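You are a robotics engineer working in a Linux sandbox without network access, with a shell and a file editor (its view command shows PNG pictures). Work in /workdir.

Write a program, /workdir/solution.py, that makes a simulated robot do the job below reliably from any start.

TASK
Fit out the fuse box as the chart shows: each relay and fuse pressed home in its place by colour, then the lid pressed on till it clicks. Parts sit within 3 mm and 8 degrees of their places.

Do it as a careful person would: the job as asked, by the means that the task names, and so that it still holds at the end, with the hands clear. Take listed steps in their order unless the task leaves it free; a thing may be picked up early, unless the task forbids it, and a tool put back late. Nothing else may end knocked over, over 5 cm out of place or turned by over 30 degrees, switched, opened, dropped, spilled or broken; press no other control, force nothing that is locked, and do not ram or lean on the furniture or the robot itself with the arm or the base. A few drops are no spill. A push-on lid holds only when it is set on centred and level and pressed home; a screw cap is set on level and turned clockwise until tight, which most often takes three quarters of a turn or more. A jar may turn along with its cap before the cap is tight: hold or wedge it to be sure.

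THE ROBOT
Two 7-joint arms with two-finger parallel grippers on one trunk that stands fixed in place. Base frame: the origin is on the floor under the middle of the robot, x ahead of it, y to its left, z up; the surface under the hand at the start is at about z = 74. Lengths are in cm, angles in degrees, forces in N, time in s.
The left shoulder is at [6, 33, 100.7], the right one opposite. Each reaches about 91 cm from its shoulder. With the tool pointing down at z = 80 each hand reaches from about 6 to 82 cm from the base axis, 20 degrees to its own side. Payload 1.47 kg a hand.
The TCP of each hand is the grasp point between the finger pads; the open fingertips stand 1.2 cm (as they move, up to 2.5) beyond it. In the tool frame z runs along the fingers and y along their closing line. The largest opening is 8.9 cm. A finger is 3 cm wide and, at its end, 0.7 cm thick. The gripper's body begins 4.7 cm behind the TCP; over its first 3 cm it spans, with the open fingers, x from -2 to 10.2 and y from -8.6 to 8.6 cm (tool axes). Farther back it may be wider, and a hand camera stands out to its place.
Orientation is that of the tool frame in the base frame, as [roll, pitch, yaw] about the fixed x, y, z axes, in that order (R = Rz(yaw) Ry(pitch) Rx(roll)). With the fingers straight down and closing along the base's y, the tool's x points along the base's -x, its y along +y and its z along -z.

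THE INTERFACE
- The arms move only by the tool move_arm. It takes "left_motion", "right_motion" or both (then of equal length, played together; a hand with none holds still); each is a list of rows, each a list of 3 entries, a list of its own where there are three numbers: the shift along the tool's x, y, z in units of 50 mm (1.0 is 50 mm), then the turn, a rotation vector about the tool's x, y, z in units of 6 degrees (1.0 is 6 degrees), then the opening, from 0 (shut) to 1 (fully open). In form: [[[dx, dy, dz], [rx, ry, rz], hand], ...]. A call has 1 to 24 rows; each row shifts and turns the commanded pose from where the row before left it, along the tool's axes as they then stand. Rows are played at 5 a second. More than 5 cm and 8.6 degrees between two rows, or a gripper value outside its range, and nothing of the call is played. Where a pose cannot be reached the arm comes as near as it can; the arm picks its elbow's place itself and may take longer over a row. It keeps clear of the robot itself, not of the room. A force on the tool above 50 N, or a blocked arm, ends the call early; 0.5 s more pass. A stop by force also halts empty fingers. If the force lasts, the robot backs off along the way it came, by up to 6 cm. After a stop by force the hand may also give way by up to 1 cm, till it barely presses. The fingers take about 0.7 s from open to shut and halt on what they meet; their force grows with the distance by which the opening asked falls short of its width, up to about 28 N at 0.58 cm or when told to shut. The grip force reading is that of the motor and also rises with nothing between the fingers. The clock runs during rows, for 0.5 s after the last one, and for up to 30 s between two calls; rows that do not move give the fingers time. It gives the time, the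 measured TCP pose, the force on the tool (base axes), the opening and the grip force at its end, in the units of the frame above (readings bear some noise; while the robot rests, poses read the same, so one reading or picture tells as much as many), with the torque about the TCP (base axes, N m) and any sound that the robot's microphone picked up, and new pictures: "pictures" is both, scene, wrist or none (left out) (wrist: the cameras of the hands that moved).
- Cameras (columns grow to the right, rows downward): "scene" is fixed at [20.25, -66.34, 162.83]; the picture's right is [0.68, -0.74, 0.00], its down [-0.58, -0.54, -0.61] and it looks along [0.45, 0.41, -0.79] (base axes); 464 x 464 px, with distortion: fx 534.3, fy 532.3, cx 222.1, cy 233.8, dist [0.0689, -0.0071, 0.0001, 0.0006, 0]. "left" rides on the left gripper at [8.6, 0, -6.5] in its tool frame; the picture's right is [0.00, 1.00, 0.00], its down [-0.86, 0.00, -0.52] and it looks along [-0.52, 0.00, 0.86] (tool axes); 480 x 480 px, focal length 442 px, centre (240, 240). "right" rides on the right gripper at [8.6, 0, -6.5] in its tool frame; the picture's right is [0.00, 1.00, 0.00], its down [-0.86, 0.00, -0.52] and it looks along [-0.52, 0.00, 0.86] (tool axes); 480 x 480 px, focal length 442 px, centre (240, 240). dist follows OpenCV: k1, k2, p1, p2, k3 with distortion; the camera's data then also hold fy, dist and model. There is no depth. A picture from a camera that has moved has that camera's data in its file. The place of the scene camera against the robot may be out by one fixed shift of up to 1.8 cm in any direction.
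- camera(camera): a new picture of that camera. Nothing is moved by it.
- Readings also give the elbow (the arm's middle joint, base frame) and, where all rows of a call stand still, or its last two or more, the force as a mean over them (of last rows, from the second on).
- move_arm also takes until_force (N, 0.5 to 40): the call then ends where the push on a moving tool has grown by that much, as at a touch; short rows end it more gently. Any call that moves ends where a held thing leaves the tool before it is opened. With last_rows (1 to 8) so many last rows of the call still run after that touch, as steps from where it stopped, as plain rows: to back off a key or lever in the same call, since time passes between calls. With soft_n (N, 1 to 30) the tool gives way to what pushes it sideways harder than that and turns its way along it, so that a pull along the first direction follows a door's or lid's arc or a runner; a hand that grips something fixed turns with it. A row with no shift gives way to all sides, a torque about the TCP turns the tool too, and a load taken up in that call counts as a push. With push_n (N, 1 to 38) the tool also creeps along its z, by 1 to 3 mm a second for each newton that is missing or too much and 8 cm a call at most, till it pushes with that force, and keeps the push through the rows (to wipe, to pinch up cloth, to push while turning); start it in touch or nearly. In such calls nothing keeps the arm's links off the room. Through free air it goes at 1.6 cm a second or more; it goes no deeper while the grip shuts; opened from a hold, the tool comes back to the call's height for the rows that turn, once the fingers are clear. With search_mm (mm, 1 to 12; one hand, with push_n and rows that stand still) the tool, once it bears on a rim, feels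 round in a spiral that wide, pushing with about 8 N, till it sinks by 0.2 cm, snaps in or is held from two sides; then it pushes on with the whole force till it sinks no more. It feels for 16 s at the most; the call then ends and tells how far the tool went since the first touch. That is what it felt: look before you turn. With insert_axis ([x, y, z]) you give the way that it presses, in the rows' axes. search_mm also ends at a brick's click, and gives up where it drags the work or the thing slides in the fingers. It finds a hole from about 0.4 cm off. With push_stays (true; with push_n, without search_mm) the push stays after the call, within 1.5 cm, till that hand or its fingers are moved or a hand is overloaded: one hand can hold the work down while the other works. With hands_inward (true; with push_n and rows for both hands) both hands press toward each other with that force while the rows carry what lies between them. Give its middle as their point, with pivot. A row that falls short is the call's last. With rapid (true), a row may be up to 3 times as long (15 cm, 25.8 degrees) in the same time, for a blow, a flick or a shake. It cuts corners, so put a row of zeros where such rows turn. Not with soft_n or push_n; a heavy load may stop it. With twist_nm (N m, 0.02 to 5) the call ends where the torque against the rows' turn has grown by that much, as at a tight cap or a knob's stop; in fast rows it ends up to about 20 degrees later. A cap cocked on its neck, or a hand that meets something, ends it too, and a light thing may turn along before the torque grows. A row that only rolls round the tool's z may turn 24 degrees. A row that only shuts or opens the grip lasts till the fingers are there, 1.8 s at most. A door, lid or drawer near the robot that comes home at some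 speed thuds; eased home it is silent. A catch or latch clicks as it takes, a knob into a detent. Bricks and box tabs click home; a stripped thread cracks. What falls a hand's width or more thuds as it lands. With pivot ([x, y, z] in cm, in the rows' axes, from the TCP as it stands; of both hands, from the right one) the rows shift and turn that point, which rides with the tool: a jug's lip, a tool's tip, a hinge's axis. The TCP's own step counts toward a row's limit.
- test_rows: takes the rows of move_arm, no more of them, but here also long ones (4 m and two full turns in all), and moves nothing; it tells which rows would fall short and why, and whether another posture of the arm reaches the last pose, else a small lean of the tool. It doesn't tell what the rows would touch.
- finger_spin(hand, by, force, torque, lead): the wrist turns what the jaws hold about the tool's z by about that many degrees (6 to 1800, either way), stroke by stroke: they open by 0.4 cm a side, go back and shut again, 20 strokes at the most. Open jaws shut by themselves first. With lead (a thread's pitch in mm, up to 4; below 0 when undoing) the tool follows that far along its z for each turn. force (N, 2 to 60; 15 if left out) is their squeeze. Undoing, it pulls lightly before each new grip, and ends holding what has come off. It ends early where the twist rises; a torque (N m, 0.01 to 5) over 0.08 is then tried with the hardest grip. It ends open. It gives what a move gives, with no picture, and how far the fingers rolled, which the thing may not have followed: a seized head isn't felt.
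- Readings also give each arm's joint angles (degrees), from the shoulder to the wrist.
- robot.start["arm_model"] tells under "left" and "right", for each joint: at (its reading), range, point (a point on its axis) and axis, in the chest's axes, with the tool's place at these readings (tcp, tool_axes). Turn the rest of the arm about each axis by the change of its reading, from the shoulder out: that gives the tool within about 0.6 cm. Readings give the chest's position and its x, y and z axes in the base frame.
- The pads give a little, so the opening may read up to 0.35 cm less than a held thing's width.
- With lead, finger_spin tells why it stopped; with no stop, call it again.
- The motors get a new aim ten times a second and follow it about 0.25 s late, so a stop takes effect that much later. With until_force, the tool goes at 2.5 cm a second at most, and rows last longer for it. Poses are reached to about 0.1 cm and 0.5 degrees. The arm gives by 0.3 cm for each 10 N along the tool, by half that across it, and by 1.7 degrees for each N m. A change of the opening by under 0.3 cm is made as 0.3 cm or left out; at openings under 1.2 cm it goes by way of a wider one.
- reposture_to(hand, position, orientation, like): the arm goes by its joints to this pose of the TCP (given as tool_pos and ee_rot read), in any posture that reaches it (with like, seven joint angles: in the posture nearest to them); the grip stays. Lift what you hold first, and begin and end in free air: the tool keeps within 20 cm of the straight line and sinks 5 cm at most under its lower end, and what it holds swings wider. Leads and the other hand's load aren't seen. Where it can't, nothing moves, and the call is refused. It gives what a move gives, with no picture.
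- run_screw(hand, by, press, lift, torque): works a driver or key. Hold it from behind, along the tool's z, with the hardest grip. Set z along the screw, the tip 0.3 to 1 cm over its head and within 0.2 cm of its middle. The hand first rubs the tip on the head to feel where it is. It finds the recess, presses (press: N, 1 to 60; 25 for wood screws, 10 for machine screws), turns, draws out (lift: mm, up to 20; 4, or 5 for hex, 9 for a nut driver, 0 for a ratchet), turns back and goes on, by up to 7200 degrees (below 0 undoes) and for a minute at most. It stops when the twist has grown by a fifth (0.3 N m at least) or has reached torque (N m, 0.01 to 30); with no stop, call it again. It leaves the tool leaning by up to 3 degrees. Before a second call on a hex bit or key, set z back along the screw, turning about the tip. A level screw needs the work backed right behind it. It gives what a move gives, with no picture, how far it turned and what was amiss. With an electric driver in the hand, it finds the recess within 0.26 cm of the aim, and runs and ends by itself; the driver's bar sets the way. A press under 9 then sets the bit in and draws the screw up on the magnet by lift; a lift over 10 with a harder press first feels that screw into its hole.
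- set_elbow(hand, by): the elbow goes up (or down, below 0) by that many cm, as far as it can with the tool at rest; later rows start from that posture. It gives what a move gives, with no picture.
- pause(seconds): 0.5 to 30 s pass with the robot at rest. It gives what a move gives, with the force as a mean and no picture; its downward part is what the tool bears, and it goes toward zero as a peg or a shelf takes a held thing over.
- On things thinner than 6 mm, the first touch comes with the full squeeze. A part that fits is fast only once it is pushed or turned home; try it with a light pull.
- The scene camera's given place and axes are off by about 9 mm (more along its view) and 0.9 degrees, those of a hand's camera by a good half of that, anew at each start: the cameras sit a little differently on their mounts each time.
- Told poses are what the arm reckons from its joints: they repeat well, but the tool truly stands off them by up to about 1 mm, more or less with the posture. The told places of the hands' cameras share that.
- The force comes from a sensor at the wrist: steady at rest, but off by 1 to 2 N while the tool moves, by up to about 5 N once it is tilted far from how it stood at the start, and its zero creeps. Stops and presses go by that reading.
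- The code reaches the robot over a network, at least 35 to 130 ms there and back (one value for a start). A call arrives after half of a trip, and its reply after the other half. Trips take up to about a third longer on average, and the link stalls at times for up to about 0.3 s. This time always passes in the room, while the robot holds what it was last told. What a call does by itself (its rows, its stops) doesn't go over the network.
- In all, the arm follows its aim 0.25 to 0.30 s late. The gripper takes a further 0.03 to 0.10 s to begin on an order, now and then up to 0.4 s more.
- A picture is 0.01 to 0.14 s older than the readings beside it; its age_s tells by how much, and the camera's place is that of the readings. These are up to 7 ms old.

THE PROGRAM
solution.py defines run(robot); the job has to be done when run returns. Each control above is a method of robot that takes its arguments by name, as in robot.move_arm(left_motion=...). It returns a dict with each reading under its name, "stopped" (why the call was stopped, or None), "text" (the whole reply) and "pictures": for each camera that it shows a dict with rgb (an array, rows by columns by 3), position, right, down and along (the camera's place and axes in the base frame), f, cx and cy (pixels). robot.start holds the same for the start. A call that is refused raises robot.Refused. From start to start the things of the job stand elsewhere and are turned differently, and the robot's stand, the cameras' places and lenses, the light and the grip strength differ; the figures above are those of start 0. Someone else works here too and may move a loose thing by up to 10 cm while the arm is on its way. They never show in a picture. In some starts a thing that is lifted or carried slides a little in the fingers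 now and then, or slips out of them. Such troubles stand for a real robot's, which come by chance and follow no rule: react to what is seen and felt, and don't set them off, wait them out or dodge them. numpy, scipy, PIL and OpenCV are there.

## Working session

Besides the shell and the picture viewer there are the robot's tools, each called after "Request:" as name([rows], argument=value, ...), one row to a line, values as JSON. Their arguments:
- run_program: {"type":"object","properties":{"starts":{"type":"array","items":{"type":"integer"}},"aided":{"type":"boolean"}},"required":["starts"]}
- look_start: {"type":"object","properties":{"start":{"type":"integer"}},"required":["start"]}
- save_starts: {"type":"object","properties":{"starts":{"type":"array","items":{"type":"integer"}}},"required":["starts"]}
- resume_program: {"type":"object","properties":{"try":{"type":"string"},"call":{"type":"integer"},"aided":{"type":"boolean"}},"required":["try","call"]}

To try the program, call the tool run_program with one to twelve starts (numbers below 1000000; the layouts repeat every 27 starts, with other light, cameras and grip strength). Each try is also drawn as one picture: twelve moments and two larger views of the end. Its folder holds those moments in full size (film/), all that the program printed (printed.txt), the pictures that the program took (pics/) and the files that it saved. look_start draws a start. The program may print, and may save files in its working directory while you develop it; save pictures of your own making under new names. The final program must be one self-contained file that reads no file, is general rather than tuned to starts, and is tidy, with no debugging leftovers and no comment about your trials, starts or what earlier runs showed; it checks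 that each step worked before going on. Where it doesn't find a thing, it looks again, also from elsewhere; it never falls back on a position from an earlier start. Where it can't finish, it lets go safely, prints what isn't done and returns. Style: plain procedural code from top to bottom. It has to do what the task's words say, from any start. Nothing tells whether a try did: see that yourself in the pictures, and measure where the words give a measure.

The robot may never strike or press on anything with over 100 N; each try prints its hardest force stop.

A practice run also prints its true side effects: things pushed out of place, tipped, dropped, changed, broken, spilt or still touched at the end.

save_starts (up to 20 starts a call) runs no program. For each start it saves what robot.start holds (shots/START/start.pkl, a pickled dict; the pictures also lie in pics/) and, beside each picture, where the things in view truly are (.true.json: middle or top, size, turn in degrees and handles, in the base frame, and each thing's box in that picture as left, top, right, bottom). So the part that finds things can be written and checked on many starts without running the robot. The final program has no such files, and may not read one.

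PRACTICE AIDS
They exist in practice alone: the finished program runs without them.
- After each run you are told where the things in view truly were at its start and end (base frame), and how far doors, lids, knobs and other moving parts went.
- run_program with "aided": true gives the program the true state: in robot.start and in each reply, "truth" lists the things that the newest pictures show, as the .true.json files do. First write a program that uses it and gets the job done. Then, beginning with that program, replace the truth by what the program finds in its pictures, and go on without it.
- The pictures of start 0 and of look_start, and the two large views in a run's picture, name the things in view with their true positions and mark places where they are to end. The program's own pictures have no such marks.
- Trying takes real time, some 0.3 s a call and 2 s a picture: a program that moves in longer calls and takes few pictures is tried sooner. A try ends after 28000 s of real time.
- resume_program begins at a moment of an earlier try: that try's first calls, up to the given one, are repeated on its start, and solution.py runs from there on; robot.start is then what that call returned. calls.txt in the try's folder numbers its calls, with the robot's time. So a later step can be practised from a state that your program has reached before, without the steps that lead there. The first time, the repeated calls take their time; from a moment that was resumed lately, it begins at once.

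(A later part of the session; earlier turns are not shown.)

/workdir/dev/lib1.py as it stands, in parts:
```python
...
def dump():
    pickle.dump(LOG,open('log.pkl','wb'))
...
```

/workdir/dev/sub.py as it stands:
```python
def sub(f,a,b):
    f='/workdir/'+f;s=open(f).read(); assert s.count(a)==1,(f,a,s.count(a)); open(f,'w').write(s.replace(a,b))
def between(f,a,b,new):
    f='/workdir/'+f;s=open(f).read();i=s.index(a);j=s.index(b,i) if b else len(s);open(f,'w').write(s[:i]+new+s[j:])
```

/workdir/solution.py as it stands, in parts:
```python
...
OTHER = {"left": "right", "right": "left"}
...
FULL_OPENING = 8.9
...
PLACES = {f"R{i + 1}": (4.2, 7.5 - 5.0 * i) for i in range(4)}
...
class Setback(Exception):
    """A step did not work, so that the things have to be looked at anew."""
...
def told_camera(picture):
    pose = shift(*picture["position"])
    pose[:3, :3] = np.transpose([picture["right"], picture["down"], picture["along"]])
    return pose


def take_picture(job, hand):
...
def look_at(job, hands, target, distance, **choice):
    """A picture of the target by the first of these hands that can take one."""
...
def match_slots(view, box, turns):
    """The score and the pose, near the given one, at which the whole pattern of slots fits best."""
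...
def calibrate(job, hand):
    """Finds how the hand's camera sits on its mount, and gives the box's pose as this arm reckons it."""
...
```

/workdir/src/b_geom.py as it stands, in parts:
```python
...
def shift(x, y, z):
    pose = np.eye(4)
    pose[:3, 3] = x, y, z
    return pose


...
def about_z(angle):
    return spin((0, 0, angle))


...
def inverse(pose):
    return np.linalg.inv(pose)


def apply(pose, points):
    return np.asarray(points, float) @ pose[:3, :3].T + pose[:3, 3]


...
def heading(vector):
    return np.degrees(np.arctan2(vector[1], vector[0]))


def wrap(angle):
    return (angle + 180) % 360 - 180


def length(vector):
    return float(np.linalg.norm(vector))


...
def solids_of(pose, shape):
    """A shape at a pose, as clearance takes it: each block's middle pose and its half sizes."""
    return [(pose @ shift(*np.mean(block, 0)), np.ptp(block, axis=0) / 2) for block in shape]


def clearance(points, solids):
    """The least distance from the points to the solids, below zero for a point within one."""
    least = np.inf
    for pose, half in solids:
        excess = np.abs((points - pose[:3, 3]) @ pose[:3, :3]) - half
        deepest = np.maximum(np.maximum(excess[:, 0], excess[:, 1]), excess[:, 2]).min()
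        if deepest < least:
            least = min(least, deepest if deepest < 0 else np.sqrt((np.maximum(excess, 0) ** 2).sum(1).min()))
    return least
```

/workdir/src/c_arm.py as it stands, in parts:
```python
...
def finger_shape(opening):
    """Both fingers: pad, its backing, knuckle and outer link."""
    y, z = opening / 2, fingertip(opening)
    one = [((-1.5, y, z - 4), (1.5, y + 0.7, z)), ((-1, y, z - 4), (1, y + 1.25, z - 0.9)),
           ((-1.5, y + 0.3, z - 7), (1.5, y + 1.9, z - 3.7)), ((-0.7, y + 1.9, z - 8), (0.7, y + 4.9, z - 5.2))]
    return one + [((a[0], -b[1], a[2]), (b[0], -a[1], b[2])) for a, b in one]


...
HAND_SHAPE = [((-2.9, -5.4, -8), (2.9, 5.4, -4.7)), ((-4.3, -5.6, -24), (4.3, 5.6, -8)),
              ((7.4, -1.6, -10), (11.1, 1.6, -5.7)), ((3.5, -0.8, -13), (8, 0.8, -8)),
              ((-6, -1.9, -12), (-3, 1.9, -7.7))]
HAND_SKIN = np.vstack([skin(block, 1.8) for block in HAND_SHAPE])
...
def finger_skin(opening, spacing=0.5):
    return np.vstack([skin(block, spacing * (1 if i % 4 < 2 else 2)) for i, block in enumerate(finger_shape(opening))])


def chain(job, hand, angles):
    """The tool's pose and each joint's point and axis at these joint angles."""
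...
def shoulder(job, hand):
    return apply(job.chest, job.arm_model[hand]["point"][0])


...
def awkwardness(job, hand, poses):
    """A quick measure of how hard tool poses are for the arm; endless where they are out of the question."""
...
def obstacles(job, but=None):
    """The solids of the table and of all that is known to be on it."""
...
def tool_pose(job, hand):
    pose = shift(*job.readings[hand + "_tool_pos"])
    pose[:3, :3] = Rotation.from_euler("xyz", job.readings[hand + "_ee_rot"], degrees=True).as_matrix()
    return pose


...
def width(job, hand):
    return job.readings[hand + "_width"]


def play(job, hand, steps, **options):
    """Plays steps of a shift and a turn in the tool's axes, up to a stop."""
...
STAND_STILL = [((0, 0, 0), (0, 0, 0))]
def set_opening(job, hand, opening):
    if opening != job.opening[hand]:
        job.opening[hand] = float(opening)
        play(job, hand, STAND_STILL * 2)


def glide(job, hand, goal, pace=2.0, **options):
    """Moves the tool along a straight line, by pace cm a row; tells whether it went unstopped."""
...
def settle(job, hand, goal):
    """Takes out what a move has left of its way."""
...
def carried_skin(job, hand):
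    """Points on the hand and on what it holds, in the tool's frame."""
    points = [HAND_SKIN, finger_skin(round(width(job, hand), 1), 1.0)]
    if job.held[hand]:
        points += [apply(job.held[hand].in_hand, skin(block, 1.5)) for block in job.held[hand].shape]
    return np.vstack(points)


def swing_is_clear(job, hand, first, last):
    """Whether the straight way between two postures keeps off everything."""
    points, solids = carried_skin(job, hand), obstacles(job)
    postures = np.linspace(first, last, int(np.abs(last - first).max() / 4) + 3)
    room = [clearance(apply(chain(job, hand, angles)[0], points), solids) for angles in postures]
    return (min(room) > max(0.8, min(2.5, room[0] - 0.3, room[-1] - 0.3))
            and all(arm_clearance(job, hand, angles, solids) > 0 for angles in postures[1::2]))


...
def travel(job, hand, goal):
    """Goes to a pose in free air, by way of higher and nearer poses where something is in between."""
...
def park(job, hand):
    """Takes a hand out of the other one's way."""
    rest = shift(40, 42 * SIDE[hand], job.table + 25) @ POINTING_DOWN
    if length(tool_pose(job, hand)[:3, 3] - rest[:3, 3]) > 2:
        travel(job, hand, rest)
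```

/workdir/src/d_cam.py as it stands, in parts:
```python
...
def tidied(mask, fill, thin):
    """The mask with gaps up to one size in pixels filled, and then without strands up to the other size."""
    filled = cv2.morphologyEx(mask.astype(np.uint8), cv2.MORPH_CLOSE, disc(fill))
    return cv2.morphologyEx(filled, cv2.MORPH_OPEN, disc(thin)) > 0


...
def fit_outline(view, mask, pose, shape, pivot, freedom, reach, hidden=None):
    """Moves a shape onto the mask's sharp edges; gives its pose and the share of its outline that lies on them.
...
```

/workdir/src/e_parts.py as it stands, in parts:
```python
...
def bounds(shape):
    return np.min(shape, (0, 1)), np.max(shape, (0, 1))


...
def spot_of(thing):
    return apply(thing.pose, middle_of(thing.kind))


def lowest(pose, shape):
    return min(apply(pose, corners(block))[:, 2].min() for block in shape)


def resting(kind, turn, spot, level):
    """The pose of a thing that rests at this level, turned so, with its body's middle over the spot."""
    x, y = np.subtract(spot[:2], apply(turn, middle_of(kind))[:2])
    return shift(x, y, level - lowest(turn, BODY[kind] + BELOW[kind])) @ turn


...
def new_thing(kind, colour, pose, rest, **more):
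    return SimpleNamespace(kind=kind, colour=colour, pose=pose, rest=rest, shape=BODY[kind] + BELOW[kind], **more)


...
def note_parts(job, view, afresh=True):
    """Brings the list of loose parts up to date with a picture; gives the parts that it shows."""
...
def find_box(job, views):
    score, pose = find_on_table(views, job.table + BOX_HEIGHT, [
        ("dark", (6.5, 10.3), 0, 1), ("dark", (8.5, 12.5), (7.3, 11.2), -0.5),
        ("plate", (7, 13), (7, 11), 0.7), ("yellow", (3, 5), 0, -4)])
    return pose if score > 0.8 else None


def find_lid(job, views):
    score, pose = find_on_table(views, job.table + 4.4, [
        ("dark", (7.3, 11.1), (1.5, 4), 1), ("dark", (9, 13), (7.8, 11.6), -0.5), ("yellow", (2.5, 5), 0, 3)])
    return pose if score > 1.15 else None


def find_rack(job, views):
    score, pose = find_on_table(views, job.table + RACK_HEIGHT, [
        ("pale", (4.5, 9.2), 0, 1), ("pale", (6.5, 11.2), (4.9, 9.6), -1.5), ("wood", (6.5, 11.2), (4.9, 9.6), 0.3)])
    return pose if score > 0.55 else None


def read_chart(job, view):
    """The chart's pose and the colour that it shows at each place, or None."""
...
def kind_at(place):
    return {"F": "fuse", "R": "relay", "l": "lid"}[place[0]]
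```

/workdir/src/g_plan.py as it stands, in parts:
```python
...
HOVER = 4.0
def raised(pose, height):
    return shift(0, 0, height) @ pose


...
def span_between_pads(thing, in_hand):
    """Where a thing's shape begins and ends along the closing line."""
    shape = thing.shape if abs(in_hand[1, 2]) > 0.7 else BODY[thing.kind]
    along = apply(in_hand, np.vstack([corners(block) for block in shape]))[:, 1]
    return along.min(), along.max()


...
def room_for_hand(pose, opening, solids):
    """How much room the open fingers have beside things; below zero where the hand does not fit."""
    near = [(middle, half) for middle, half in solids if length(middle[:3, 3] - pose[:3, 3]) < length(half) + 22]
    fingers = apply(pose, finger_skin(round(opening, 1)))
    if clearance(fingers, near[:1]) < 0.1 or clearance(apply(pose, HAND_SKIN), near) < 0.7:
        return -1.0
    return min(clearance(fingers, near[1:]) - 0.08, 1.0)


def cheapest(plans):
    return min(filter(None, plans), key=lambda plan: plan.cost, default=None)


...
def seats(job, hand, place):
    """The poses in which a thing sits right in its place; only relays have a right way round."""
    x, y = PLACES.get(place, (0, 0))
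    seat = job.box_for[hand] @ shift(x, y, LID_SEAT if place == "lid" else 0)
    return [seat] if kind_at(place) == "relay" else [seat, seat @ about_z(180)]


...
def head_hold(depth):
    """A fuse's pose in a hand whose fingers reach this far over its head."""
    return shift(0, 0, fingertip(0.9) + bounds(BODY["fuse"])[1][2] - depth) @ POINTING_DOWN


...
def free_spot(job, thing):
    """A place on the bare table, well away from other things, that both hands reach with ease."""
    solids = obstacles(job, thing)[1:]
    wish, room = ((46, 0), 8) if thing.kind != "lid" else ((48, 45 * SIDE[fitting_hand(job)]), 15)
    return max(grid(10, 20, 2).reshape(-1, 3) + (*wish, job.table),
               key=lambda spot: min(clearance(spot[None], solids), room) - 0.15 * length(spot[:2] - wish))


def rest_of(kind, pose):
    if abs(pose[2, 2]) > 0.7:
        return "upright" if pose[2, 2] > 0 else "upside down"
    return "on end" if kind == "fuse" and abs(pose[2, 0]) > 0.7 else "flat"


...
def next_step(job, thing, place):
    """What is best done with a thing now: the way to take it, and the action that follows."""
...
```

```bash
cd /workdir && cat > src/h_hand.py <<'E'
# ---------------------------------------------------------------- handling

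def rise(job, hand, height):
    glide(job, hand, raised(tool_pose(job, hand), height), 1.0)


def creep_to(job, hand, goal):
    """Goes the last stretch gently, and gives up at a touch on the way."""
    if not glide(job, hand, goal, 0.5, until_force=6):
        raise Setback(f"the {hand} hand touched something on its way")
    settle(job, hand, goal)


def close_on(job, hand, thing, in_hand, grasp):
    """Shuts the fingers on a thing that is to sit so in a hand at the pose grasp."""
    x, _, z = apply(inverse(tool_pose(job, hand)), grasp[:3, 3])
    set_opening(job, hand, 0)
    if abs(width(job, hand) - np.ptp(span_between_pads(thing, in_hand))) > 0.42:
        raise Setback(f"the {hand} hand has no proper grip on the {thing.colour} {thing.kind}")
    thing.in_hand, thing.size, job.held[hand] = shift(x, 0, z) @ in_hand, width(job, hand), thing


def check_grip(job, hand):
    thing = job.held[hand]
    if width(job, hand) < thing.size - 0.4:
        raise Setback(f"the {thing.colour} {thing.kind} slipped out of the fingers")


def let_go(job, hand, gap=0.4):
    set_opening(job, hand, min(width(job, hand) + 2 * gap, FULL_OPENING))
    job.held[hand] = None


def pick(job, plan):
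    hand = plan.hand
    park(job, OTHER[hand])
    set_opening(job, hand, plan.opening)
    job.failed_grasps.append(plan.grasp)
    travel(job, hand, raised(plan.grasp, HOVER))
    creep_to(job, hand, plan.grasp)
    close_on(job, hand, plan.thing, plan.in_hand, plan.grasp)
    job.failed_grasps.pop()
    job.loose = [thing for thing in job.loose if thing is not plan.thing]
    rise(job, hand, HOVER)
    check_grip(job, hand)


def carry(job, hand, goal):
    """Brings the held thing to a pose in free air."""
    travel(job, hand, goal @ inverse(job.held[hand].in_hand))
    check_grip(job, hand)


def lower_onto_table(job, hand, goal):
    thing = job.held[hand]
    carry(job, hand, raised(goal, HOVER))
    end = goal @ inverse(thing.in_hand)
    if glide(job, hand, raised(end, 0.6), 0.5, until_force=4):
        glide(job, hand, raised(end, -0.1), 0.12, until_force=3)
    thing.pose = tool_pose(job, hand) @ thing.in_hand
    thing.rest, thing.doubt = rest_of(thing.kind, thing.pose), np.inf
    job.loose.append(thing)
    let_go(job, hand, 0.8)
    rise(job, hand, HOVER)


def set_down(job, plan, place):
    pick(job, plan)
    lower_onto_table(job, plan.hand, plan.goal)


def push_down(job, hand, force, **options):
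    """Presses straight down; tells whether something was heard to click home."""
    reply = play(job, hand, STAND_STILL * 10, push_n=force, insert_axis=(-tool_pose(job, hand)[2, :3]).tolist(), **options)
    return any(sound in str(reply.get("heard")) for sound in ("snap", "click"))


def insert(job, hand, place, seat):
    thing = job.held[hand]
    end = seat @ inverse(thing.in_hand)
    carry(job, hand, raised(seat, HOVER + 1))
    creep_to(job, hand, raised(end, job.box_for[hand][2, 3] - lowest(seat, thing.shape) + 0.4))
    clicked = push_down(job, hand, 34, search_mm=4) or push_down(job, hand, 38, search_mm=6)
    if tool_pose(job, hand)[2, 3] > end[2, 3] + 0.7 and not clicked:
        raise Setback(f"the {thing.colour} {thing.kind} did not go into {place}")
    thing.pose, thing.clicked, job.fitted[place] = seat, clicked, thing
    let_go(job, hand)
    rise(job, hand, HOVER)


def fit_in(job, plan, place):
    pick(job, plan)
    insert(job, plan.hand, place, plan.goal)


def easiest(job, hand, poses, in_hand):
    """Of a thing's poses, the one that suits a hand that holds it so."""
    return min(poses, key=lambda pose: awkwardness(job, hand, pose @ inverse(in_hand)))


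def hand_over(job, plan, place):
    giver, taker, thing, in_hand = plan.hand, OTHER[plan.hand], plan.thing, head_hold(0.9)
    pick(job, plan)
    carry(job, giver, plan.goal)
    offered = tool_pose(job, giver) @ thing.in_hand
    grasp = easiest(job, taker, [offered, offered @ about_z(180)], in_hand) @ inverse(in_hand)
    set_opening(job, taker, 2.4)
    travel(job, taker, grasp @ shift(0, 0, -HOVER))
    creep_to(job, taker, grasp)
    close_on(job, taker, thing, in_hand, grasp)
    let_go(job, giver, 0.8)
    glide(job, taker, grasp @ shift(0, 0, -HOVER - 2), 1.0)
    park(job, giver)
    insert(job, taker, place, easiest(job, taker, seats(job, taker, place), in_hand))


def back_off(job):
    """After a setback, frees both hands: what they still hold is put on the table."""
    for hand in OTHER:
        thing = job.held[hand]
        if thing and width(job, hand) < thing.size - 0.4:
            thing.pose, thing.doubt = resting(thing.kind, np.eye(4), tool_pose(job, hand)[:3, 3], job.table), np.inf
            job.loose.append(thing)
            job.held[hand] = None
        if job.opening[hand] == 0 and not job.held[hand]:
            let_go(job, hand)
        if tool_pose(job, hand)[2, 3] < job.table + 12:
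            rise(job, hand, HOVER)
    for hand in OTHER:
        if thing := job.held[hand]:
            park(job, OTHER[hand])
            turn = tool_pose(job, hand) @ thing.in_hand
            lower_onto_table(job, hand, resting(thing.kind, shift(*-turn[:3, 3]) @ turn, free_spot(job, thing), job.table))


E
cat > src/i_main.py <<'E'
# ---------------------------------------------------------------- the job

# Points of the table that are looked at from high up, and more for when something is not found.
SURVEY = [(45, 22), (72, 22), (45, -3), (45, -30), (68, -5), (63, -30), (63, -55)]
WIDER_SURVEY = [(38, -58), (80, -50), (85, -15), (85, 15), (65, 45), (38, 45), (32, 10), (32, -20)]


def new_job(robot):
    job = SimpleNamespace(
        robot=robot, readings=dict(robot.start), arm_model=robot.start["arm_model"], table=74.0,
        chest=shift(*robot.start["chest position"]), box=None, rack=None, chart=None, colours={}, box_for={},
        loose=[], fitted={}, failed_grasps=[], opening=dict.fromkeys(OTHER, FULL_OPENING),
        held=dict.fromkeys(OTHER), tint=dict.fromkeys(OTHER), mount=dict.fromkeys(OTHER, np.eye(4)))
    job.camera_on_tool = {hand: inverse(tool_pose(job, hand)) @ told_camera(robot.start["pictures"][hand])
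                          for hand in OTHER}
    return job


def hands_near(job, point):
    return sorted(OTHER, key=lambda hand: length(shoulder(job, hand) - point))


def overview(job, points):
    targets = [np.array([x, y, job.table]) for x, y in points]
    return [look_at(job, hands_near(job, target + (0, 4, 0)), target, 44) for target in targets]


def locate_chart(job):
    for ahead, aside in ((27, 3), (27, 18), (27, -12), (40, 3), (15, 3)):
        target = apply(job.box, (ahead, aside, 8))
        if found := read_chart(job, look_at(job, hands_near(job, target), target, 50, slants=(48, 36), toward=0)):
            job.chart, job.colours = found
            return
    raise Setback("the chart cannot be read")


def get_ready(job):
    """Finds the box, the rack, the chart, the lid and the parts, and calibrates both hands' cameras."""
    views = []
    for points in (SURVEY, WIDER_SURVEY):
        views += overview(job, points)
        job.box, job.rack, lid = find_box(job, views), find_rack(job, views), find_lid(job, views)
        if not any(pose is None for pose in (job.box, job.rack, lid)):
            break
    if job.box is None or job.rack is None:
        raise Setback("the fuse box or the rack cannot be found")
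    if lid is not None:
        job.loose.append(new_thing("lid", "black", lid, "upright"))
    locate_chart(job)
    view = look_at(job, hands_near(job, job.box[:3, 3]), job.box[:3, 3], 32)
    job.box = match_slots(view, job.box, range(-8, 9))[1]
    for hand in hands_near(job, job.box[:3, 3]):
        job.box = job.box_for[hand] = calibrate(job, hand)
    view = look_at(job, hands_near(job, job.rack[:3, 3]), job.rack[:3, 3], 26)
    job.rack = fit_outline(view, tidied(view.masks["pale"], 9, 0), job.rack, RACK_BODY, job.rack, (1, 1, 0, 0, 0, 5), 24)[0]
    for view in views + [view]:
        view.pose = view.told @ job.mount[view.hand]
        note_parts(job, view, afresh=False)


def candidates(job, place):
    return [thing for thing in job.loose if thing.kind == kind_at(place) and thing.colour == job.colours[place]]


def look_closely(job, place):
    """A part for this place as it is seen from close by just now, or None if no more are known."""
    for _ in range(5):
        if not candidates(job, place):
            break
        thing = candidates(job, place)[-1]
        spot = spot_of(thing)
        view = look_at(job, hands_near(job, spot), spot, 21)
        job.loose = [other for other in job.loose if other is not thing]
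        seen = note_parts(job, view)
        for part in candidates(job, place):
            if any(part is other for other in seen) and length(spot_of(part) - spot) < 2.5:
                return part
    return None


def locate_part(job, place):
    for points in ([], SURVEY, WIDER_SURVEY):
        for view in overview(job, points):
            note_parts(job, view, afresh=False)
        if part := look_closely(job, place):
            return part
    raise Setback(f"no {job.colours[place]} {kind_at(place)} can be found")


def locate_lid(job):
    lid = next((thing for thing in job.loose if thing.kind == "lid"), None)
    view = look_at(job, hands_near(job, lid.pose[:3, 3]), lid.pose[:3, 3], 34)
    pose = find_lid(job, [view])
    lid.pose, share = fit_outline(view, tidied(view.masks["yellow"], 5, 5), pose, BODY["lid"], pose, (1, 1, 0, 0, 0, 10), 16)
    return lid


def fill_place(job, place):
    for _ in range(8):
        try:
            thing = locate_lid(job) if place == "lid" else locate_part(job, place)
            plan, action = next_step(job, thing, place)
            action(job, plan, place)
        except Setback as setback:
            print(f"{place}: {setback}")
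            back_off(job)
        if place in job.fitted:
            return


def run(robot):
    job = new_job(robot)
    try:
        get_ready(job)
        for place in PLACES:
            fill_place(job, place)
        fill_place(job, "lid")
    except Setback as setback:
        print(setback)
    for hand in OTHER:
        park(job, hand)
E
cd dev && python - <<'E'
from sub import *
sub('src/c_arm.py','''    points, solids = carried_skin(job, hand), obstacles(job)
    postures = np.linspace(first, last, int(np.abs(last - first).max() / 4) + 3)
    room = [clearance(apply(chain(job, hand, angles)[0], points), solids) for angles in postures]
''','''    points, solids = carried_skin(job, hand), obstacles(job)
    other_hand = solids_of(tool_pose(job, OTHER[hand]), HAND_SHAPE + finger_shape(width(job, OTHER[hand])))
    postures = np.linspace(first, last, int(np.abs(last - first).max() / 4) + 3)
    room = [clearance(apply(chain(job, hand, angles)[0], points), solids + other_hand, 3) for angles in postures]
''')
sub('src/b_geom.py','''def clearance(points, solids):
    """The least distance from the points to the solids, below zero for a point within one."""
    least = np.inf
    for pose, half in solids:
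''','''def clearance(points, solids, ample=20.0):
    """The least distance from the points to the solids, up to an ample one; below zero for a point within one."""
    least, low, high = ample, points.min(0), points.max(0)
    for pose, half in solids:
        if (np.maximum(low - pose[:3, 3], pose[:3, 3] - high) - np.abs(pose[:3, :3]) @ half).max() > max(least, 0):
            continue
''')
between('src/g_plan.py','    near = [(middle','def cheapest','''    fingers = apply(pose, finger_skin(round(opening, 1)))
    if clearance(fingers, solids[:1]) < 0.1 or clearance(apply(pose, HAND_SKIN), solids, 1) < 0.7:
        return -1.0
    return clearance(fingers, solids[1:], 1) - 0.08


''')
E
cat > wrap.py <<'E'

# ================================================================ dev wrapper
import pickle,time,traceback
np.set_printoptions(precision=2,suppress=True,linewidth=200)
DEV=SimpleNamespace(views=[],events=[],truth={},job=None,t0=time.time())
def _wrap(name):
    def deco(f):
        orig=globals()[name];globals()[name]=lambda *a,**k:f(orig,*a,**k)
    return deco
def _log(*a): print(f"[{DEV.job.readings['t']:.0f} c{DEV.calls}]",*a)
DEV.calls=0
@_wrap('new_job')
def _(o,robot):
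    DEV.job=o(robot);return DEV.job
@_wrap('command')
def _(o,job,control,**k):
    DEV.calls+=1
    r=o(job,control,**k)
    f=max(length(r.get(h+'_force',0)) for h in OTHER)
    if r.get('stopped') or r.get('heard') or f>9:
        _log('   ',control,{a:b for a,b in k.items() if a in('push_n','until_force','search_mm')},str(r.get('stopped'))[:70],'| heard',r.get('heard'),'F',round(f),[v for a,v in r.items() if 'since' in a])
    return r
def _state(job): return dict(box=job.box,rack=job.rack,chart=job.chart,loose=[dict(vars(t)) for t in job.loose],fitted={p:dict(vars(t)) for p,t in job.fitted.items()},held={h:t and dict(vars(t)) for h,t in job.held.items()},box_for=dict(job.box_for))
@_wrap('take_picture')
def _(o,job,hand):
    v=o(job,hand)
    DEV.views.append(dict(v={**{k:getattr(v,k) for k in('hand','told','pose','focal','middle','tool','opening','tint')},'rgb':cv2.imencode('.png',v.rgb.astype(np.uint8))[1]},truth=job.readings.get('truth'),call=DEV.calls,t=job.readings['t'],where=[f.name for f in traceback.extract_stack() if f.name not in('_','<lambda>')][-5:],**_state(job)))
    return v
def _true(job,thing,pose):
    T=[t for t in job.readings.get('truth') or [] if t['name'].endswith(thing.kind) and (thing.kind=='lid' or t['name'].startswith(thing.colour))]
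    if not T: return ''
    c=apply(pose,np.mean(bounds(thing.shape),0));t=min(T,key=lambda t:length(c-t['centre']))
    return f"true-est {t['centre']-c} tilt {t['tilt']} yaw {wrap(t['yaw']-90-heading(pose[:,0])) if pose[2,2]>.9 else wrap(t['yaw']-180-heading(pose[:,2])):.0f}"
@_wrap('next_step')
def _(o,job,thing,place):
    t=time.process_time();p,a=o(job,thing,place)
    _log(place,thing.colour,thing.rest,spot_of(thing),_true(job,thing,thing.pose),'->',a.__name__,p.hand,f'cost {p.cost:.1f} tilt {np.degrees(np.arcsin(p.grasp[2,0])):.0f} open {p.opening:.1f} cpu {time.process_time()-t:.0f} v{len(DEV.views)-1}')
    return p,a
@_wrap('close_on')
def _(o,job,hand,thing,*a):
    try: o(job,hand,thing,*a)
    finally: _log('    closed',hand,width(job,hand),job.readings[hand+'_gripper_force'],job.readings[hand+'_force'])
    if EXTRA: take_picture(job,hand)
@_wrap('carry')
def _(o,job,hand,*a):
    o(job,hand,*a)
    if EXTRA:
        take_picture(job,hand);t=job.held[hand];_log('    carried',width(job,hand),_true(job,t,tool_pose(job,hand)@t.in_hand),f'v{len(DEV.views)-1}')
@_wrap('push_down')
def _(o,job,hand,*a,**k):
    r=o(job,hand,*a,**k);t=job.held[hand]
    if t: _log('    pushed',apply(inverse(job.box_for[hand])@tool_pose(job,hand),t.in_hand[:3,3]),width(job,hand),job.readings[hand+'_force'])
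    return r
@_wrap('get_ready')
def _(o,job):
    o(job);_log('box',*[job.box_for[h][:3,3] for h in OTHER],'rack',job.rack[:3,3]-job.box[:3,3],''.join(c[:3] for c in job.colours.values())=='blagrewhibrooragrebluyelgrebluyelredora',len(job.loose),sorted(t.colour[:4] for t in job.loose))
@_wrap('run')
def _(o,robot):
    try: o(robot)
    finally:
        pickle.dump(DEV.views,open('views.pkl','wb'))
        print('\n'*30)
        _log('END fitted',len(DEV.job.fitted),'real',round(time.time()-DEV.t0),'cpu',round(time.process_time()))
E
cat > /workdir/mk.sh <<'E'
#!/bin/bash
# mk.sh [final | dev | extra] [more dev files]
cd /workdir; cat src/*.py > solution.py
if [ "$1" != final ]; then cat dev/wrap.py >> solution.py; echo "EXTRA=$([ "$1" = extra ] && echo True || echo False)" >> solution.py; shift; for f in "$@"; do cat $f >> solution.py; done; fi
python -m py_compile solution.py && wc -l solution.py
E
chmod +x /workdir/mk.sh; /workdir/mk.sh extra
```

```text
1434 solution.py
```

Request:
run_program(starts=[0,11,16,4], aided=true)

```text
start 0: the program crashed; ended at 106 s after 76 calls; force stops 0; side effects: none; picture: runs/010_start0/film.png
truly, at the start (base frame, cm): green fuse middle [54.2, 8.5, 76.1], turned 90.0 degrees; blue fuse middle [58.8, 4.9, 76.1], turned 90.0 degrees; yellow fuse middle [54.2, 15.7, 76.1], turned 90.0 degrees; red fuse middle [58.8, 8.5, 76.1], turned 90.0 degrees; orange fuse middle [49.1, -3.5, 74.4], turned 70.0 degrees; orange fuse middle [59.7, 15.7, 76.1], turned 90.0 degrees; green fuse middle [54.2, 4.9, 76.1], turned 90.0 degrees; blue fuse middle [58.8, 1.3, 76.1], turned 90.0 degrees; yellow fuse middle [54.2, 12.1, 76.1], turned 90.0 degrees; black relay middle [68.3, -2.4, 75.4], turned -80.0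 degrees; grey relay middle [80.8, 17.8, 75.4], turned -15.0 degrees; white relay middle [75.3, -7.1, 75.4], turned -174.0 degrees; brown relay middle [75.6, 5.2, 75.4], turned 64.0 degrees; fuse box lid middle [59.7, -49.2, 77.1], turned 142.0 degrees; purple fuse middle [58.8, 12.1, 76.1], turned 90.0 degrees
truly, at the end (base frame, cm): green fuse middle [54.2, 8.5, 76.1], turned 90.0 degrees; blue fuse middle [58.8, 4.9, 76.1], turned 90.0 degrees; yellow fuse middle [54.2, 15.7, 76.1], turned 90.0 degrees; red fuse middle [58.8, 8.5, 76.1], turned 90.0 degrees; orange fuse middle [49.1, -3.5, 74.4], turned 70.0 degrees; orange fuse middle [59.7, 15.7, 76.1], turned 90.0 degrees; green fuse middle [54.2, 4.9, 76.1], turned 90.0 degrees; blue fuse middle [58.8, 1.3, 76.1], turned 90.0 degrees; yellow fuse middle [54.2, 12.1, 76.1], turned 90.0 degrees; black relay middle [68.3, -2.4, 75.4], turned -80.0 degrees; grey relay middle [80.8, 17.8, 75.4], turned -15.0 degrees; white relay middle [75.3, -7.1, 75.4], turned -174.0 degrees; brown relay middle [75.6, 5.2, 75.4], turned 64.0 degrees; fuse box lid middle [59.7, -49.2, 77.1], turned 142.0 degrees; purple fuse middle [58.8, 12.1, 76.1], turned 90.0 degrees































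[106 c76] END fitted 0 real 80 cpu 13
Traceback (most recent call last):
  File "solution.py", line 1378, in <lambda>
    orig=globals()[name];globals()[name]=lambda *a,**k:f(orig,*a,**k)
                                                       ~^^^^^^^^^^^^^
  File "solution.py", line 1429, in _
    try: o(robot)
         ~^^^^^^^
  File "solution.py", line 1363, in run
    get_ready(job)
    ~~~~~~~~~^^^^^
  File "solution.py", line 1378, in <lambda>
    orig=globals()[name];globals()[name]=lambda *a,**k:f(orig,*a,**k)
                                                       ~^^^^^^^^^^^^^
  File "solution.py", line 1426, in _
    o(job);_log('box',*[job.box_for[h][:3,3] for h in OTHER],'rack',job.rack[:3,3]-job.box[:3,3],''.join(c[:3] for c in job.colours.values())=='blagrewhibrooragrebluyelgrebluyelredora',len(job.loose),sorted(t.colour[:4] for t in job.loose))
    ~^^^^^
  File "solution.py", line 1307, in get_ready
    note_parts(job, view, afresh=False)
    ~~~~~~~~~~^^^^^^^^^^^^^^^^^^^^^^^^^
  File "solution.py", line 756, in note_parts
    plain = sorted((part for part in job.loose if part.colour in SHADES), key=lambda part: part.shade)
  File "solution.py", line 756, in <lambda>
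    plain = sorted((part for part in job.loose if part.colour in SHADES), key=lambda part: part.shade)
                                                                                           ^^^^^^^^^^
AttributeError: 'types.SimpleNamespace' object has no attribute 'shade'. Did you mean: 'shape'?

start 11: the program crashed; ended at 109 s after 77 calls; force stops 0; side effects: none; picture: runs/010_start11/film.png
truly, at the start (base frame, cm): green fuse middle [54.2, 8.5, 76.1], turned 90.0 degrees; blue fuse middle [58.8, 4.9, 76.1], turned 90.0 degrees; yellow fuse middle [43.2, 18.5, 74.4], turned 146.0 degrees; red fuse middle [58.8, 8.5, 76.1], turned 90.0 degrees; orange fuse middle [54.2, 1.3, 76.1], turned 90.0 degrees; orange fuse middle [63.9, 25.0, 74.4], turned 42.0 degrees; green fuse middle [54.2, 4.9, 76.1], turned 90.0 degrees; blue fuse middle [58.8, 1.3, 76.1], turned 90.0 degrees; yellow fuse middle [52.0, 20.3, 74.4], turned -98.0 degrees; black relay middle [72.6, 4.8, 75.4], turned -21.0 degrees; grey relay middle [72.8, 18.4, 75.4], turned 76.0 degrees; white relay middle [67.0, 0.6, 75.4], turned -94.0 degrees; brown relay middle [79.0, 13.7, 75.4], turned -27.0 degrees; fuse box lid middle [50.7, -51.0, 77.1], turned 74.0 degrees; purple fuse middle [58.8, 12.1, 76.1], turned 90.0 degrees
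truly, at the end (base frame, cm): green fuse middle [54.2, 8.5, 76.1], turned 90.0 degrees; blue fuse middle [58.8, 4.9, 76.1], turned 90.0 degrees; yellow fuse middle [43.2, 18.5, 74.4], turned 146.0 degrees; red fuse middle [58.8, 8.5, 76.1], turned 90.0 degrees; orange fuse middle [54.2, 1.3, 76.1], turned 90.0 degrees; green fuse middle [54.2, 4.9, 76.1], turned 90.0 degrees; blue fuse middle [58.8, 1.3, 76.1], turned 90.0 degrees; yellow fuse middle [52.0, 20.3, 74.4], turned -98.0 degrees; black relay middle [72.6, 4.8, 75.4], turned -21.0 degrees; grey relay middle [72.8, 18.4, 75.4], turned 76.0 degrees; white relay middle [67.0, 0.6, 75.4], turned -94.0 degrees; fuse box lid middle [50.7, -51.0, 77.1], turned 74.0 degrees; purple fuse middle [58.8, 12.1, 76.1], turned 90.0 degrees; fuse chart middle [89.5, -14.1, 87.3], turned -90.0 degrees































[109 c77] END fitted 0 real 81 cpu 13
Traceback (most recent call last):
  File "solution.py", line 1378, in <lambda>
    orig=globals()[name];globals()[name]=lambda *a,**k:f(orig,*a,**k)
                                                       ~^^^^^^^^^^^^^
  File "solution.py", line 1429, in _
    try: o(robot)
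         ~^^^^^^^
  File "solution.py", line 1363, in run
    get_ready(job)
    ~~~~~~~~~^^^^^
  File "solution.py", line 1378, in <lambda>
    orig=globals()[name];globals()[name]=lambda *a,**k:f(orig,*a,**k)
                                                       ~^^^^^^^^^^^^^
  File "solution.py", line 1426, in _
    o(job);_log('box',*[job.box_for[h][:3,3] for h in OTHER],'rack',job.rack[:3,3]-job.box[:3,3],''.join(c[:3] for c in job.colours.values())=='blagrewhibrooragrebluyelgrebluyelredora',len(job.loose),sorted(t.colour[:4] for t in job.loose))
    ~^^^^^
  File "solution.py", line 1307, in get_ready
    note_parts(job, view, afresh=False)
    ~~~~~~~~~~^^^^^^^^^^^^^^^^^^^^^^^^^
  File "solution.py", line 756, in note_parts
    plain = sorted((part for part in job.loose if part.colour in SHADES), key=lambda part: part.shade)
  File "solution.py", line 756, in <lambda>
    plain = sorted((part for part in job.loose if part.colour in SHADES), key=lambda part: part.shade)
                                                                                           ^^^^^^^^^^
AttributeError: 'types.SimpleNamespace' object has no attribute 'shade'. Did you mean: 'shape'?

start 16: the program crashed; ended at 104 s after 82 calls; force stops 0; side effects: none; picture: runs/010_start16/film.png
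truly, at the start (base frame, cm): green fuse middle [43.9, 0.4, 74.4], turned -103.0 degrees; blue fuse middle [58.8, -0.1, 76.1], turned 90.0 degrees; yellow fuse middle [50.6, 16.3, 74.4], turned 7.0 degrees; red fuse middle [58.8, 3.5, 76.1], turned 90.0 degrees; orange fuse middle [39.3, -10.6, 74.4], turned 94.0 degrees; orange fuse middle [58.8, 10.7, 76.1], turned 90.0 degrees; green fuse middle [54.2, -0.1, 76.1], turned 90.0 degrees; blue fuse middle [60.2, -10.5, 74.9], turned 90.0 degrees; yellow fuse middle [35.0, -3.9, 74.4], turned 10.0 degrees; black relay middle [76.2, -3.7, 75.9], turned 116.0 degrees; grey relay middle [61.5, 17.9, 75.4], turned 6.0 degrees; white relay middle [67.9, -7.2, 75.9], turned 96.0 degrees; brown relay middle [65.2, 0.9, 75.9], turned 112.0 degrees; fuse box lid middle [60.2, -63.4, 77.1], turned -98.0 degrees; purple fuse middle [58.8, 7.1, 76.1], turned 90.0 degrees
truly, at the end (base frame, cm): green fuse middle [43.9, 0.4, 74.4], turned -103.0 degrees; blue fuse middle [58.8, -0.1, 76.1], turned 90.0 degrees; yellow fuse middle [50.6, 16.3, 74.4], turned 7.0 degrees; red fuse middle [58.8, 3.5, 76.1], turned 90.0 degrees; orange fuse middle [39.3, -10.6, 74.4], turned 94.0 degrees; orange fuse middle [58.8, 10.7, 76.1], turned 90.0 degrees; green fuse middle [54.2, -0.1, 76.1], turned 90.0 degrees; blue fuse middle [60.2, -10.5, 74.9], turned 90.0 degrees; yellow fuse middle [35.0, -3.9, 74.4], turned 10.0 degrees; black relay middle [76.2, -3.7, 75.9], turned 116.0 degrees; grey relay middle [61.5, 17.9, 75.4], turned 6.0 degrees; white relay middle [67.9, -7.2, 75.9], turned 96.0 degrees; brown relay middle [65.2, 0.9, 75.9], turned 112.0 degrees; fuse box lid middle [60.2, -63.4, 77.1], turned -98.0 degrees; purple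 fuse middle [58.8, 7.1, 76.1], turned 90.0 degrees; fuse chart middle [92.1, -14.9, 87.3], turned -90.0 degrees































[104 c82] END fitted 0 real 82 cpu 13
Traceback (most recent call last):
  File "solution.py", line 1378, in <lambda>
    orig=globals()[name];globals()[name]=lambda *a,**k:f(orig,*a,**k)
                                                       ~^^^^^^^^^^^^^
  File "solution.py", line 1429, in _
    try: o(robot)
         ~^^^^^^^
  File "solution.py", line 1363, in run
    get_ready(job)
    ~~~~~~~~~^^^^^
  File "solution.py", line 1378, in <lambda>
    orig=globals()[name];globals()[name]=lambda *a,**k:f(orig,*a,**k)
                                                       ~^^^^^^^^^^^^^
  File "solution.py", line 1426, in _
    o(job);_log('box',*[job.box_for[h][:3,3] for h in OTHER],'rack',job.rack[:3,3]-job.box[:3,3],''.join(c[:3] for c in job.colours.values())=='blagrewhibrooragrebluyelgrebluyelredora',len(job.loose),sorted(t.colour[:4] for t in job.loose))
    ~^^^^^
  File "solution.py", line 1307, in get_ready
    note_parts(job, view, afresh=False)
    ~~~~~~~~~~^^^^^^^^^^^^^^^^^^^^^^^^^
  File "solution.py", line 756, in note_parts
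    plain = sorted((part for part in job.loose if part.colour in SHADES), key=lambda part: part.shade)
  File "solution.py", line 756, in <lambda>
    plain = sorted((part for part in job.loose if part.colour in SHADES), key=lambda part: part.shade)
                                                                                           ^^^^^^^^^^
AttributeError: 'types.SimpleNamespace' object has no attribute 'shade'. Did you mean: 'shape'?

start 4: the program crashed; ended at 123 s after 87 calls; force stops 0; side effects: none; picture: runs/010_start4/film.png
truly, at the start (base frame, cm): green fuse middle [54.2, -1.5, 76.1], turned 90.0 degrees; blue fuse middle [58.8, -5.1, 76.1], turned 90.0 degrees; yellow fuse middle [55.1, 13.7, 74.4], turned 126.0 degrees; red fuse middle [58.8, -1.5, 76.1], turned 90.0 degrees; orange fuse middle [45.6, -10.4, 74.4], turned -55.0 degrees; orange fuse middle [58.8, 5.7, 76.1], turned 90.0 degrees; green fuse middle [54.2, -5.1, 76.1], turned 90.0 degrees; blue fuse middle [58.8, -8.7, 76.1], turned 90.0 degrees; yellow fuse middle [33.2, -4.7, 74.4], turned -57.0 degrees; black relay middle [79.8, -13.9, 75.4], turned -3.0 degrees; grey relay middle [61.5, 15.5, 75.4], turned -20.0 degrees; white relay middle [67.7, -7.5, 75.4], turned -49.0 degrees; brown relay middle [66.0, 2.7, 75.4], turned -93.0 degrees; fuse box lid middle [53.0, -64.7, 77.1], turned -117.0 degrees; purple fuse middle [58.8, 2.1, 76.1], turned 90.0 degrees
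truly, at the end (base frame, cm): green fuse middle [54.2, -1.5, 76.1], turned 90.0 degrees; blue fuse middle [58.8, -5.1, 76.1], turned 90.0 degrees; yellow fuse middle [55.1, 13.7, 74.4], turned 126.0 degrees; red fuse middle [58.8, -1.5, 76.1], turned 90.0 degrees; orange fuse middle [45.6, -10.4, 74.4], turned -55.0 degrees; orange fuse middle [58.8, 5.7, 76.1], turned 90.0 degrees; green fuse middle [54.2, -5.1, 76.1], turned 90.0 degrees; blue fuse middle [58.8, -8.7, 76.1], turned 90.0 degrees; yellow fuse middle [33.2, -4.7, 74.4], turned -57.0 degrees; black relay middle [79.8, -13.9, 75.4], turned -3.0 degrees; grey relay middle [61.5, 15.5, 75.4], turned -20.0 degrees; white relay middle [67.7, -7.5, 75.4], turned -49.0 degrees; brown relay middle [66.0, 2.7, 75.4], turned -93.0 degrees; fuse box lid middle [53.0, -64.7, 77.1], turned -117.0 degrees; purple fuse middle [58.8, 2.1, 76.1], turned 90.0 degrees































[123 c87] END fitted 0 real 91 cpu 13
Traceback (most recent call last):
  File "solution.py", line 1378, in <lambda>
    orig=globals()[name];globals()[name]=lambda *a,**k:f(orig,*a,**k)
                                                       ~^^^^^^^^^^^^^
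  File "solution.py", line 1429, in _
    try: o(robot)
         ~^^^^^^^
  File "solution.py", line 1363, in run
    get_ready(job)
    ~~~~~~~~~^^^^^
  File "solution.py", line 1378, in <lambda>
    orig=globals()[name];globals()[name]=lambda *a,**k:f(orig,*a,**k)
                                                       ~^^^^^^^^^^^^^
  File "solution.py", line 1426, in _
    o(job);_log('box',*[job.box_for[h][:3,3] for h in OTHER],'rack',job.rack[:3,3]-job.box[:3,3],''.join(c[:3] for c in job.colours.values())=='blagrewhibrooragrebluyelgrebluyelredora',len(job.loose),sorted(t.colour[:4] for t in job.loose))
    ~^^^^^
  File "solution.py", line 1307, in get_ready
    note_parts(job, view, afresh=False)
    ~~~~~~~~~~^^^^^^^^^^^^^^^^^^^^^^^^^
  File "solution.py", line 756, in note_parts
    plain = sorted((part for part in job.loose if part.colour in SHADES), key=lambda part: part.shade)
  File "solution.py", line 756, in <lambda>
    plain = sorted((part for part in job.loose if part.colour in SHADES), key=lambda part: part.shade)
                                                                                           ^^^^^^^^^^
AttributeError: 'types.SimpleNamespace' object has no attribute 'shade'. Did you mean: 'shape'?
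```

```bash
cd /workdir/dev && python - <<'E'
from sub import *
sub('src/e_parts.py','if part.colour in SHADES), key','if part.family == "plain"), key')
sub('src/i_main.py','new_thing("lid", "black", lid, "upright")','new_thing("lid", "black", lid, "upright", family=None)')
between('dev/wrap.py',"@_wrap('run')",None,'''_print=print;_LOG=open('log.txt','w',buffering=1)
def print(*a): _print(*a,file=_LOG)
@_wrap('run')
def _(o,robot):
    try: o(robot)
    except Exception as e:
        print(traceback.format_exc());_print('CRASH',repr(e),traceback.extract_tb(e.__traceback__)[-1])
    pickle.dump(DEV.views,open('views.pkl','wb'))
    _print('fitted',len(DEV.job.fitted),'real',round(time.time()-DEV.t0),'cpu',round(time.process_time()))
''')
E
pip list 2>/dev/null | grep -i -E "flake|lint|ruff"; /workdir/mk.sh extra; wc -l ../src/*
```

```text
1436 solution.py
   67 ../src/a_head.py
   86 ../src/b_geom.py
  226 ../src/c_arm.py
  188 ../src/d_cam.py
  286 ../src/e_parts.py
   90 ../src/f_box.py
  171 ../src/g_plan.py
  135 ../src/h_hand.py
  121 ../src/i_main.py
 1370 total
```

Request:
run_program(starts=[0,16], aided=true)

```text
start 0: the program ran to its end; ended at 991 s after 565 calls; force stops 0; side effects: none; picture: runs/011_start0/film.png
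truly, at the start (base frame, cm): green fuse middle [54.2, 8.5, 76.1], turned 90.0 degrees; blue fuse middle [58.8, 4.9, 76.1], turned 90.0 degrees; yellow fuse middle [54.2, 15.7, 76.1], turned 90.0 degrees; red fuse middle [58.8, 8.5, 76.1], turned 90.0 degrees; orange fuse middle [49.1, -3.5, 74.4], turned 70.0 degrees; orange fuse middle [59.7, 15.7, 76.1], turned 90.0 degrees; green fuse middle [54.2, 4.9, 76.1], turned 90.0 degrees; blue fuse middle [58.8, 1.3, 76.1], turned 90.0 degrees; yellow fuse middle [54.2, 12.1, 76.1], turned 90.0 degrees; black relay middle [68.3, -2.4, 75.4], turned -80.0 degrees; grey relay middle [80.8, 17.8, 75.4], turned -15.0 degrees; white relay middle [75.3, -7.1, 75.4], turned -174.0 degrees; brown relay middle [75.6, 5.2, 75.4], turned 64.0 degrees; fuse box lid middle [59.7, -49.2, 77.1], turned 142.0 degrees; purple fuse middle [58.8, 12.1, 76.1], turned 90.0 degrees
truly, at the end (base frame, cm): orange fuse middle [58.6, -27.2, 78.9], turned 90.0 degrees; white relay middle [42.4, 3.6, 75.4], turned -53.0 degrees; fuse box lid middle [63.0, -20.0, 80.5], turned -90.0 degrees; purple fuse middle [58.8, 12.1, 76.1], turned 90.0 degrees
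fitted 13 real 761 cpu 80

start 16: the program ran to its end; ended at 963 s after 566 calls; force stops 0; side effects: none; picture: runs/011_start16/film.png
truly, at the start (base frame, cm): green fuse middle [43.9, 0.4, 74.4], turned -103.0 degrees; blue fuse middle [58.8, -0.1, 76.1], turned 90.0 degrees; yellow fuse middle [50.6, 16.3, 74.4], turned 7.0 degrees; red fuse middle [58.8, 3.5, 76.1], turned 90.0 degrees; orange fuse middle [39.3, -10.6, 74.4], turned 94.0 degrees; orange fuse middle [58.8, 10.7, 76.1], turned 90.0 degrees; green fuse middle [54.2, -0.1, 76.1], turned 90.0 degrees; blue fuse middle [60.2, -10.5, 74.9], turned 90.0 degrees; yellow fuse middle [35.0, -3.9, 74.4], turned 10.0 degrees; black relay middle [76.2, -3.7, 75.9], turned 116.0 degrees; grey relay middle [61.5, 17.9, 75.4], turned 6.0 degrees; white relay middle [67.9, -7.2, 75.9], turned 96.0 degrees; brown relay middle [65.2, 0.9, 75.9], turned 112.0 degrees; fuse box lid middle [60.2, -63.4, 77.1], turned -98.0 degrees; purple fuse middle [58.8, 7.1, 76.1], turned 90.0 degrees
truly, at the end (base frame, cm): orange fuse middle [58.6, -32.2, 78.9], turned 90.0 degrees; grey relay middle [39.9, 10.0, 75.8], turned -153.0 degrees; fuse box lid middle [63.0, -25.0, 80.4], turned 90.0 degrees
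fitted 13 real 747 cpu 63
```

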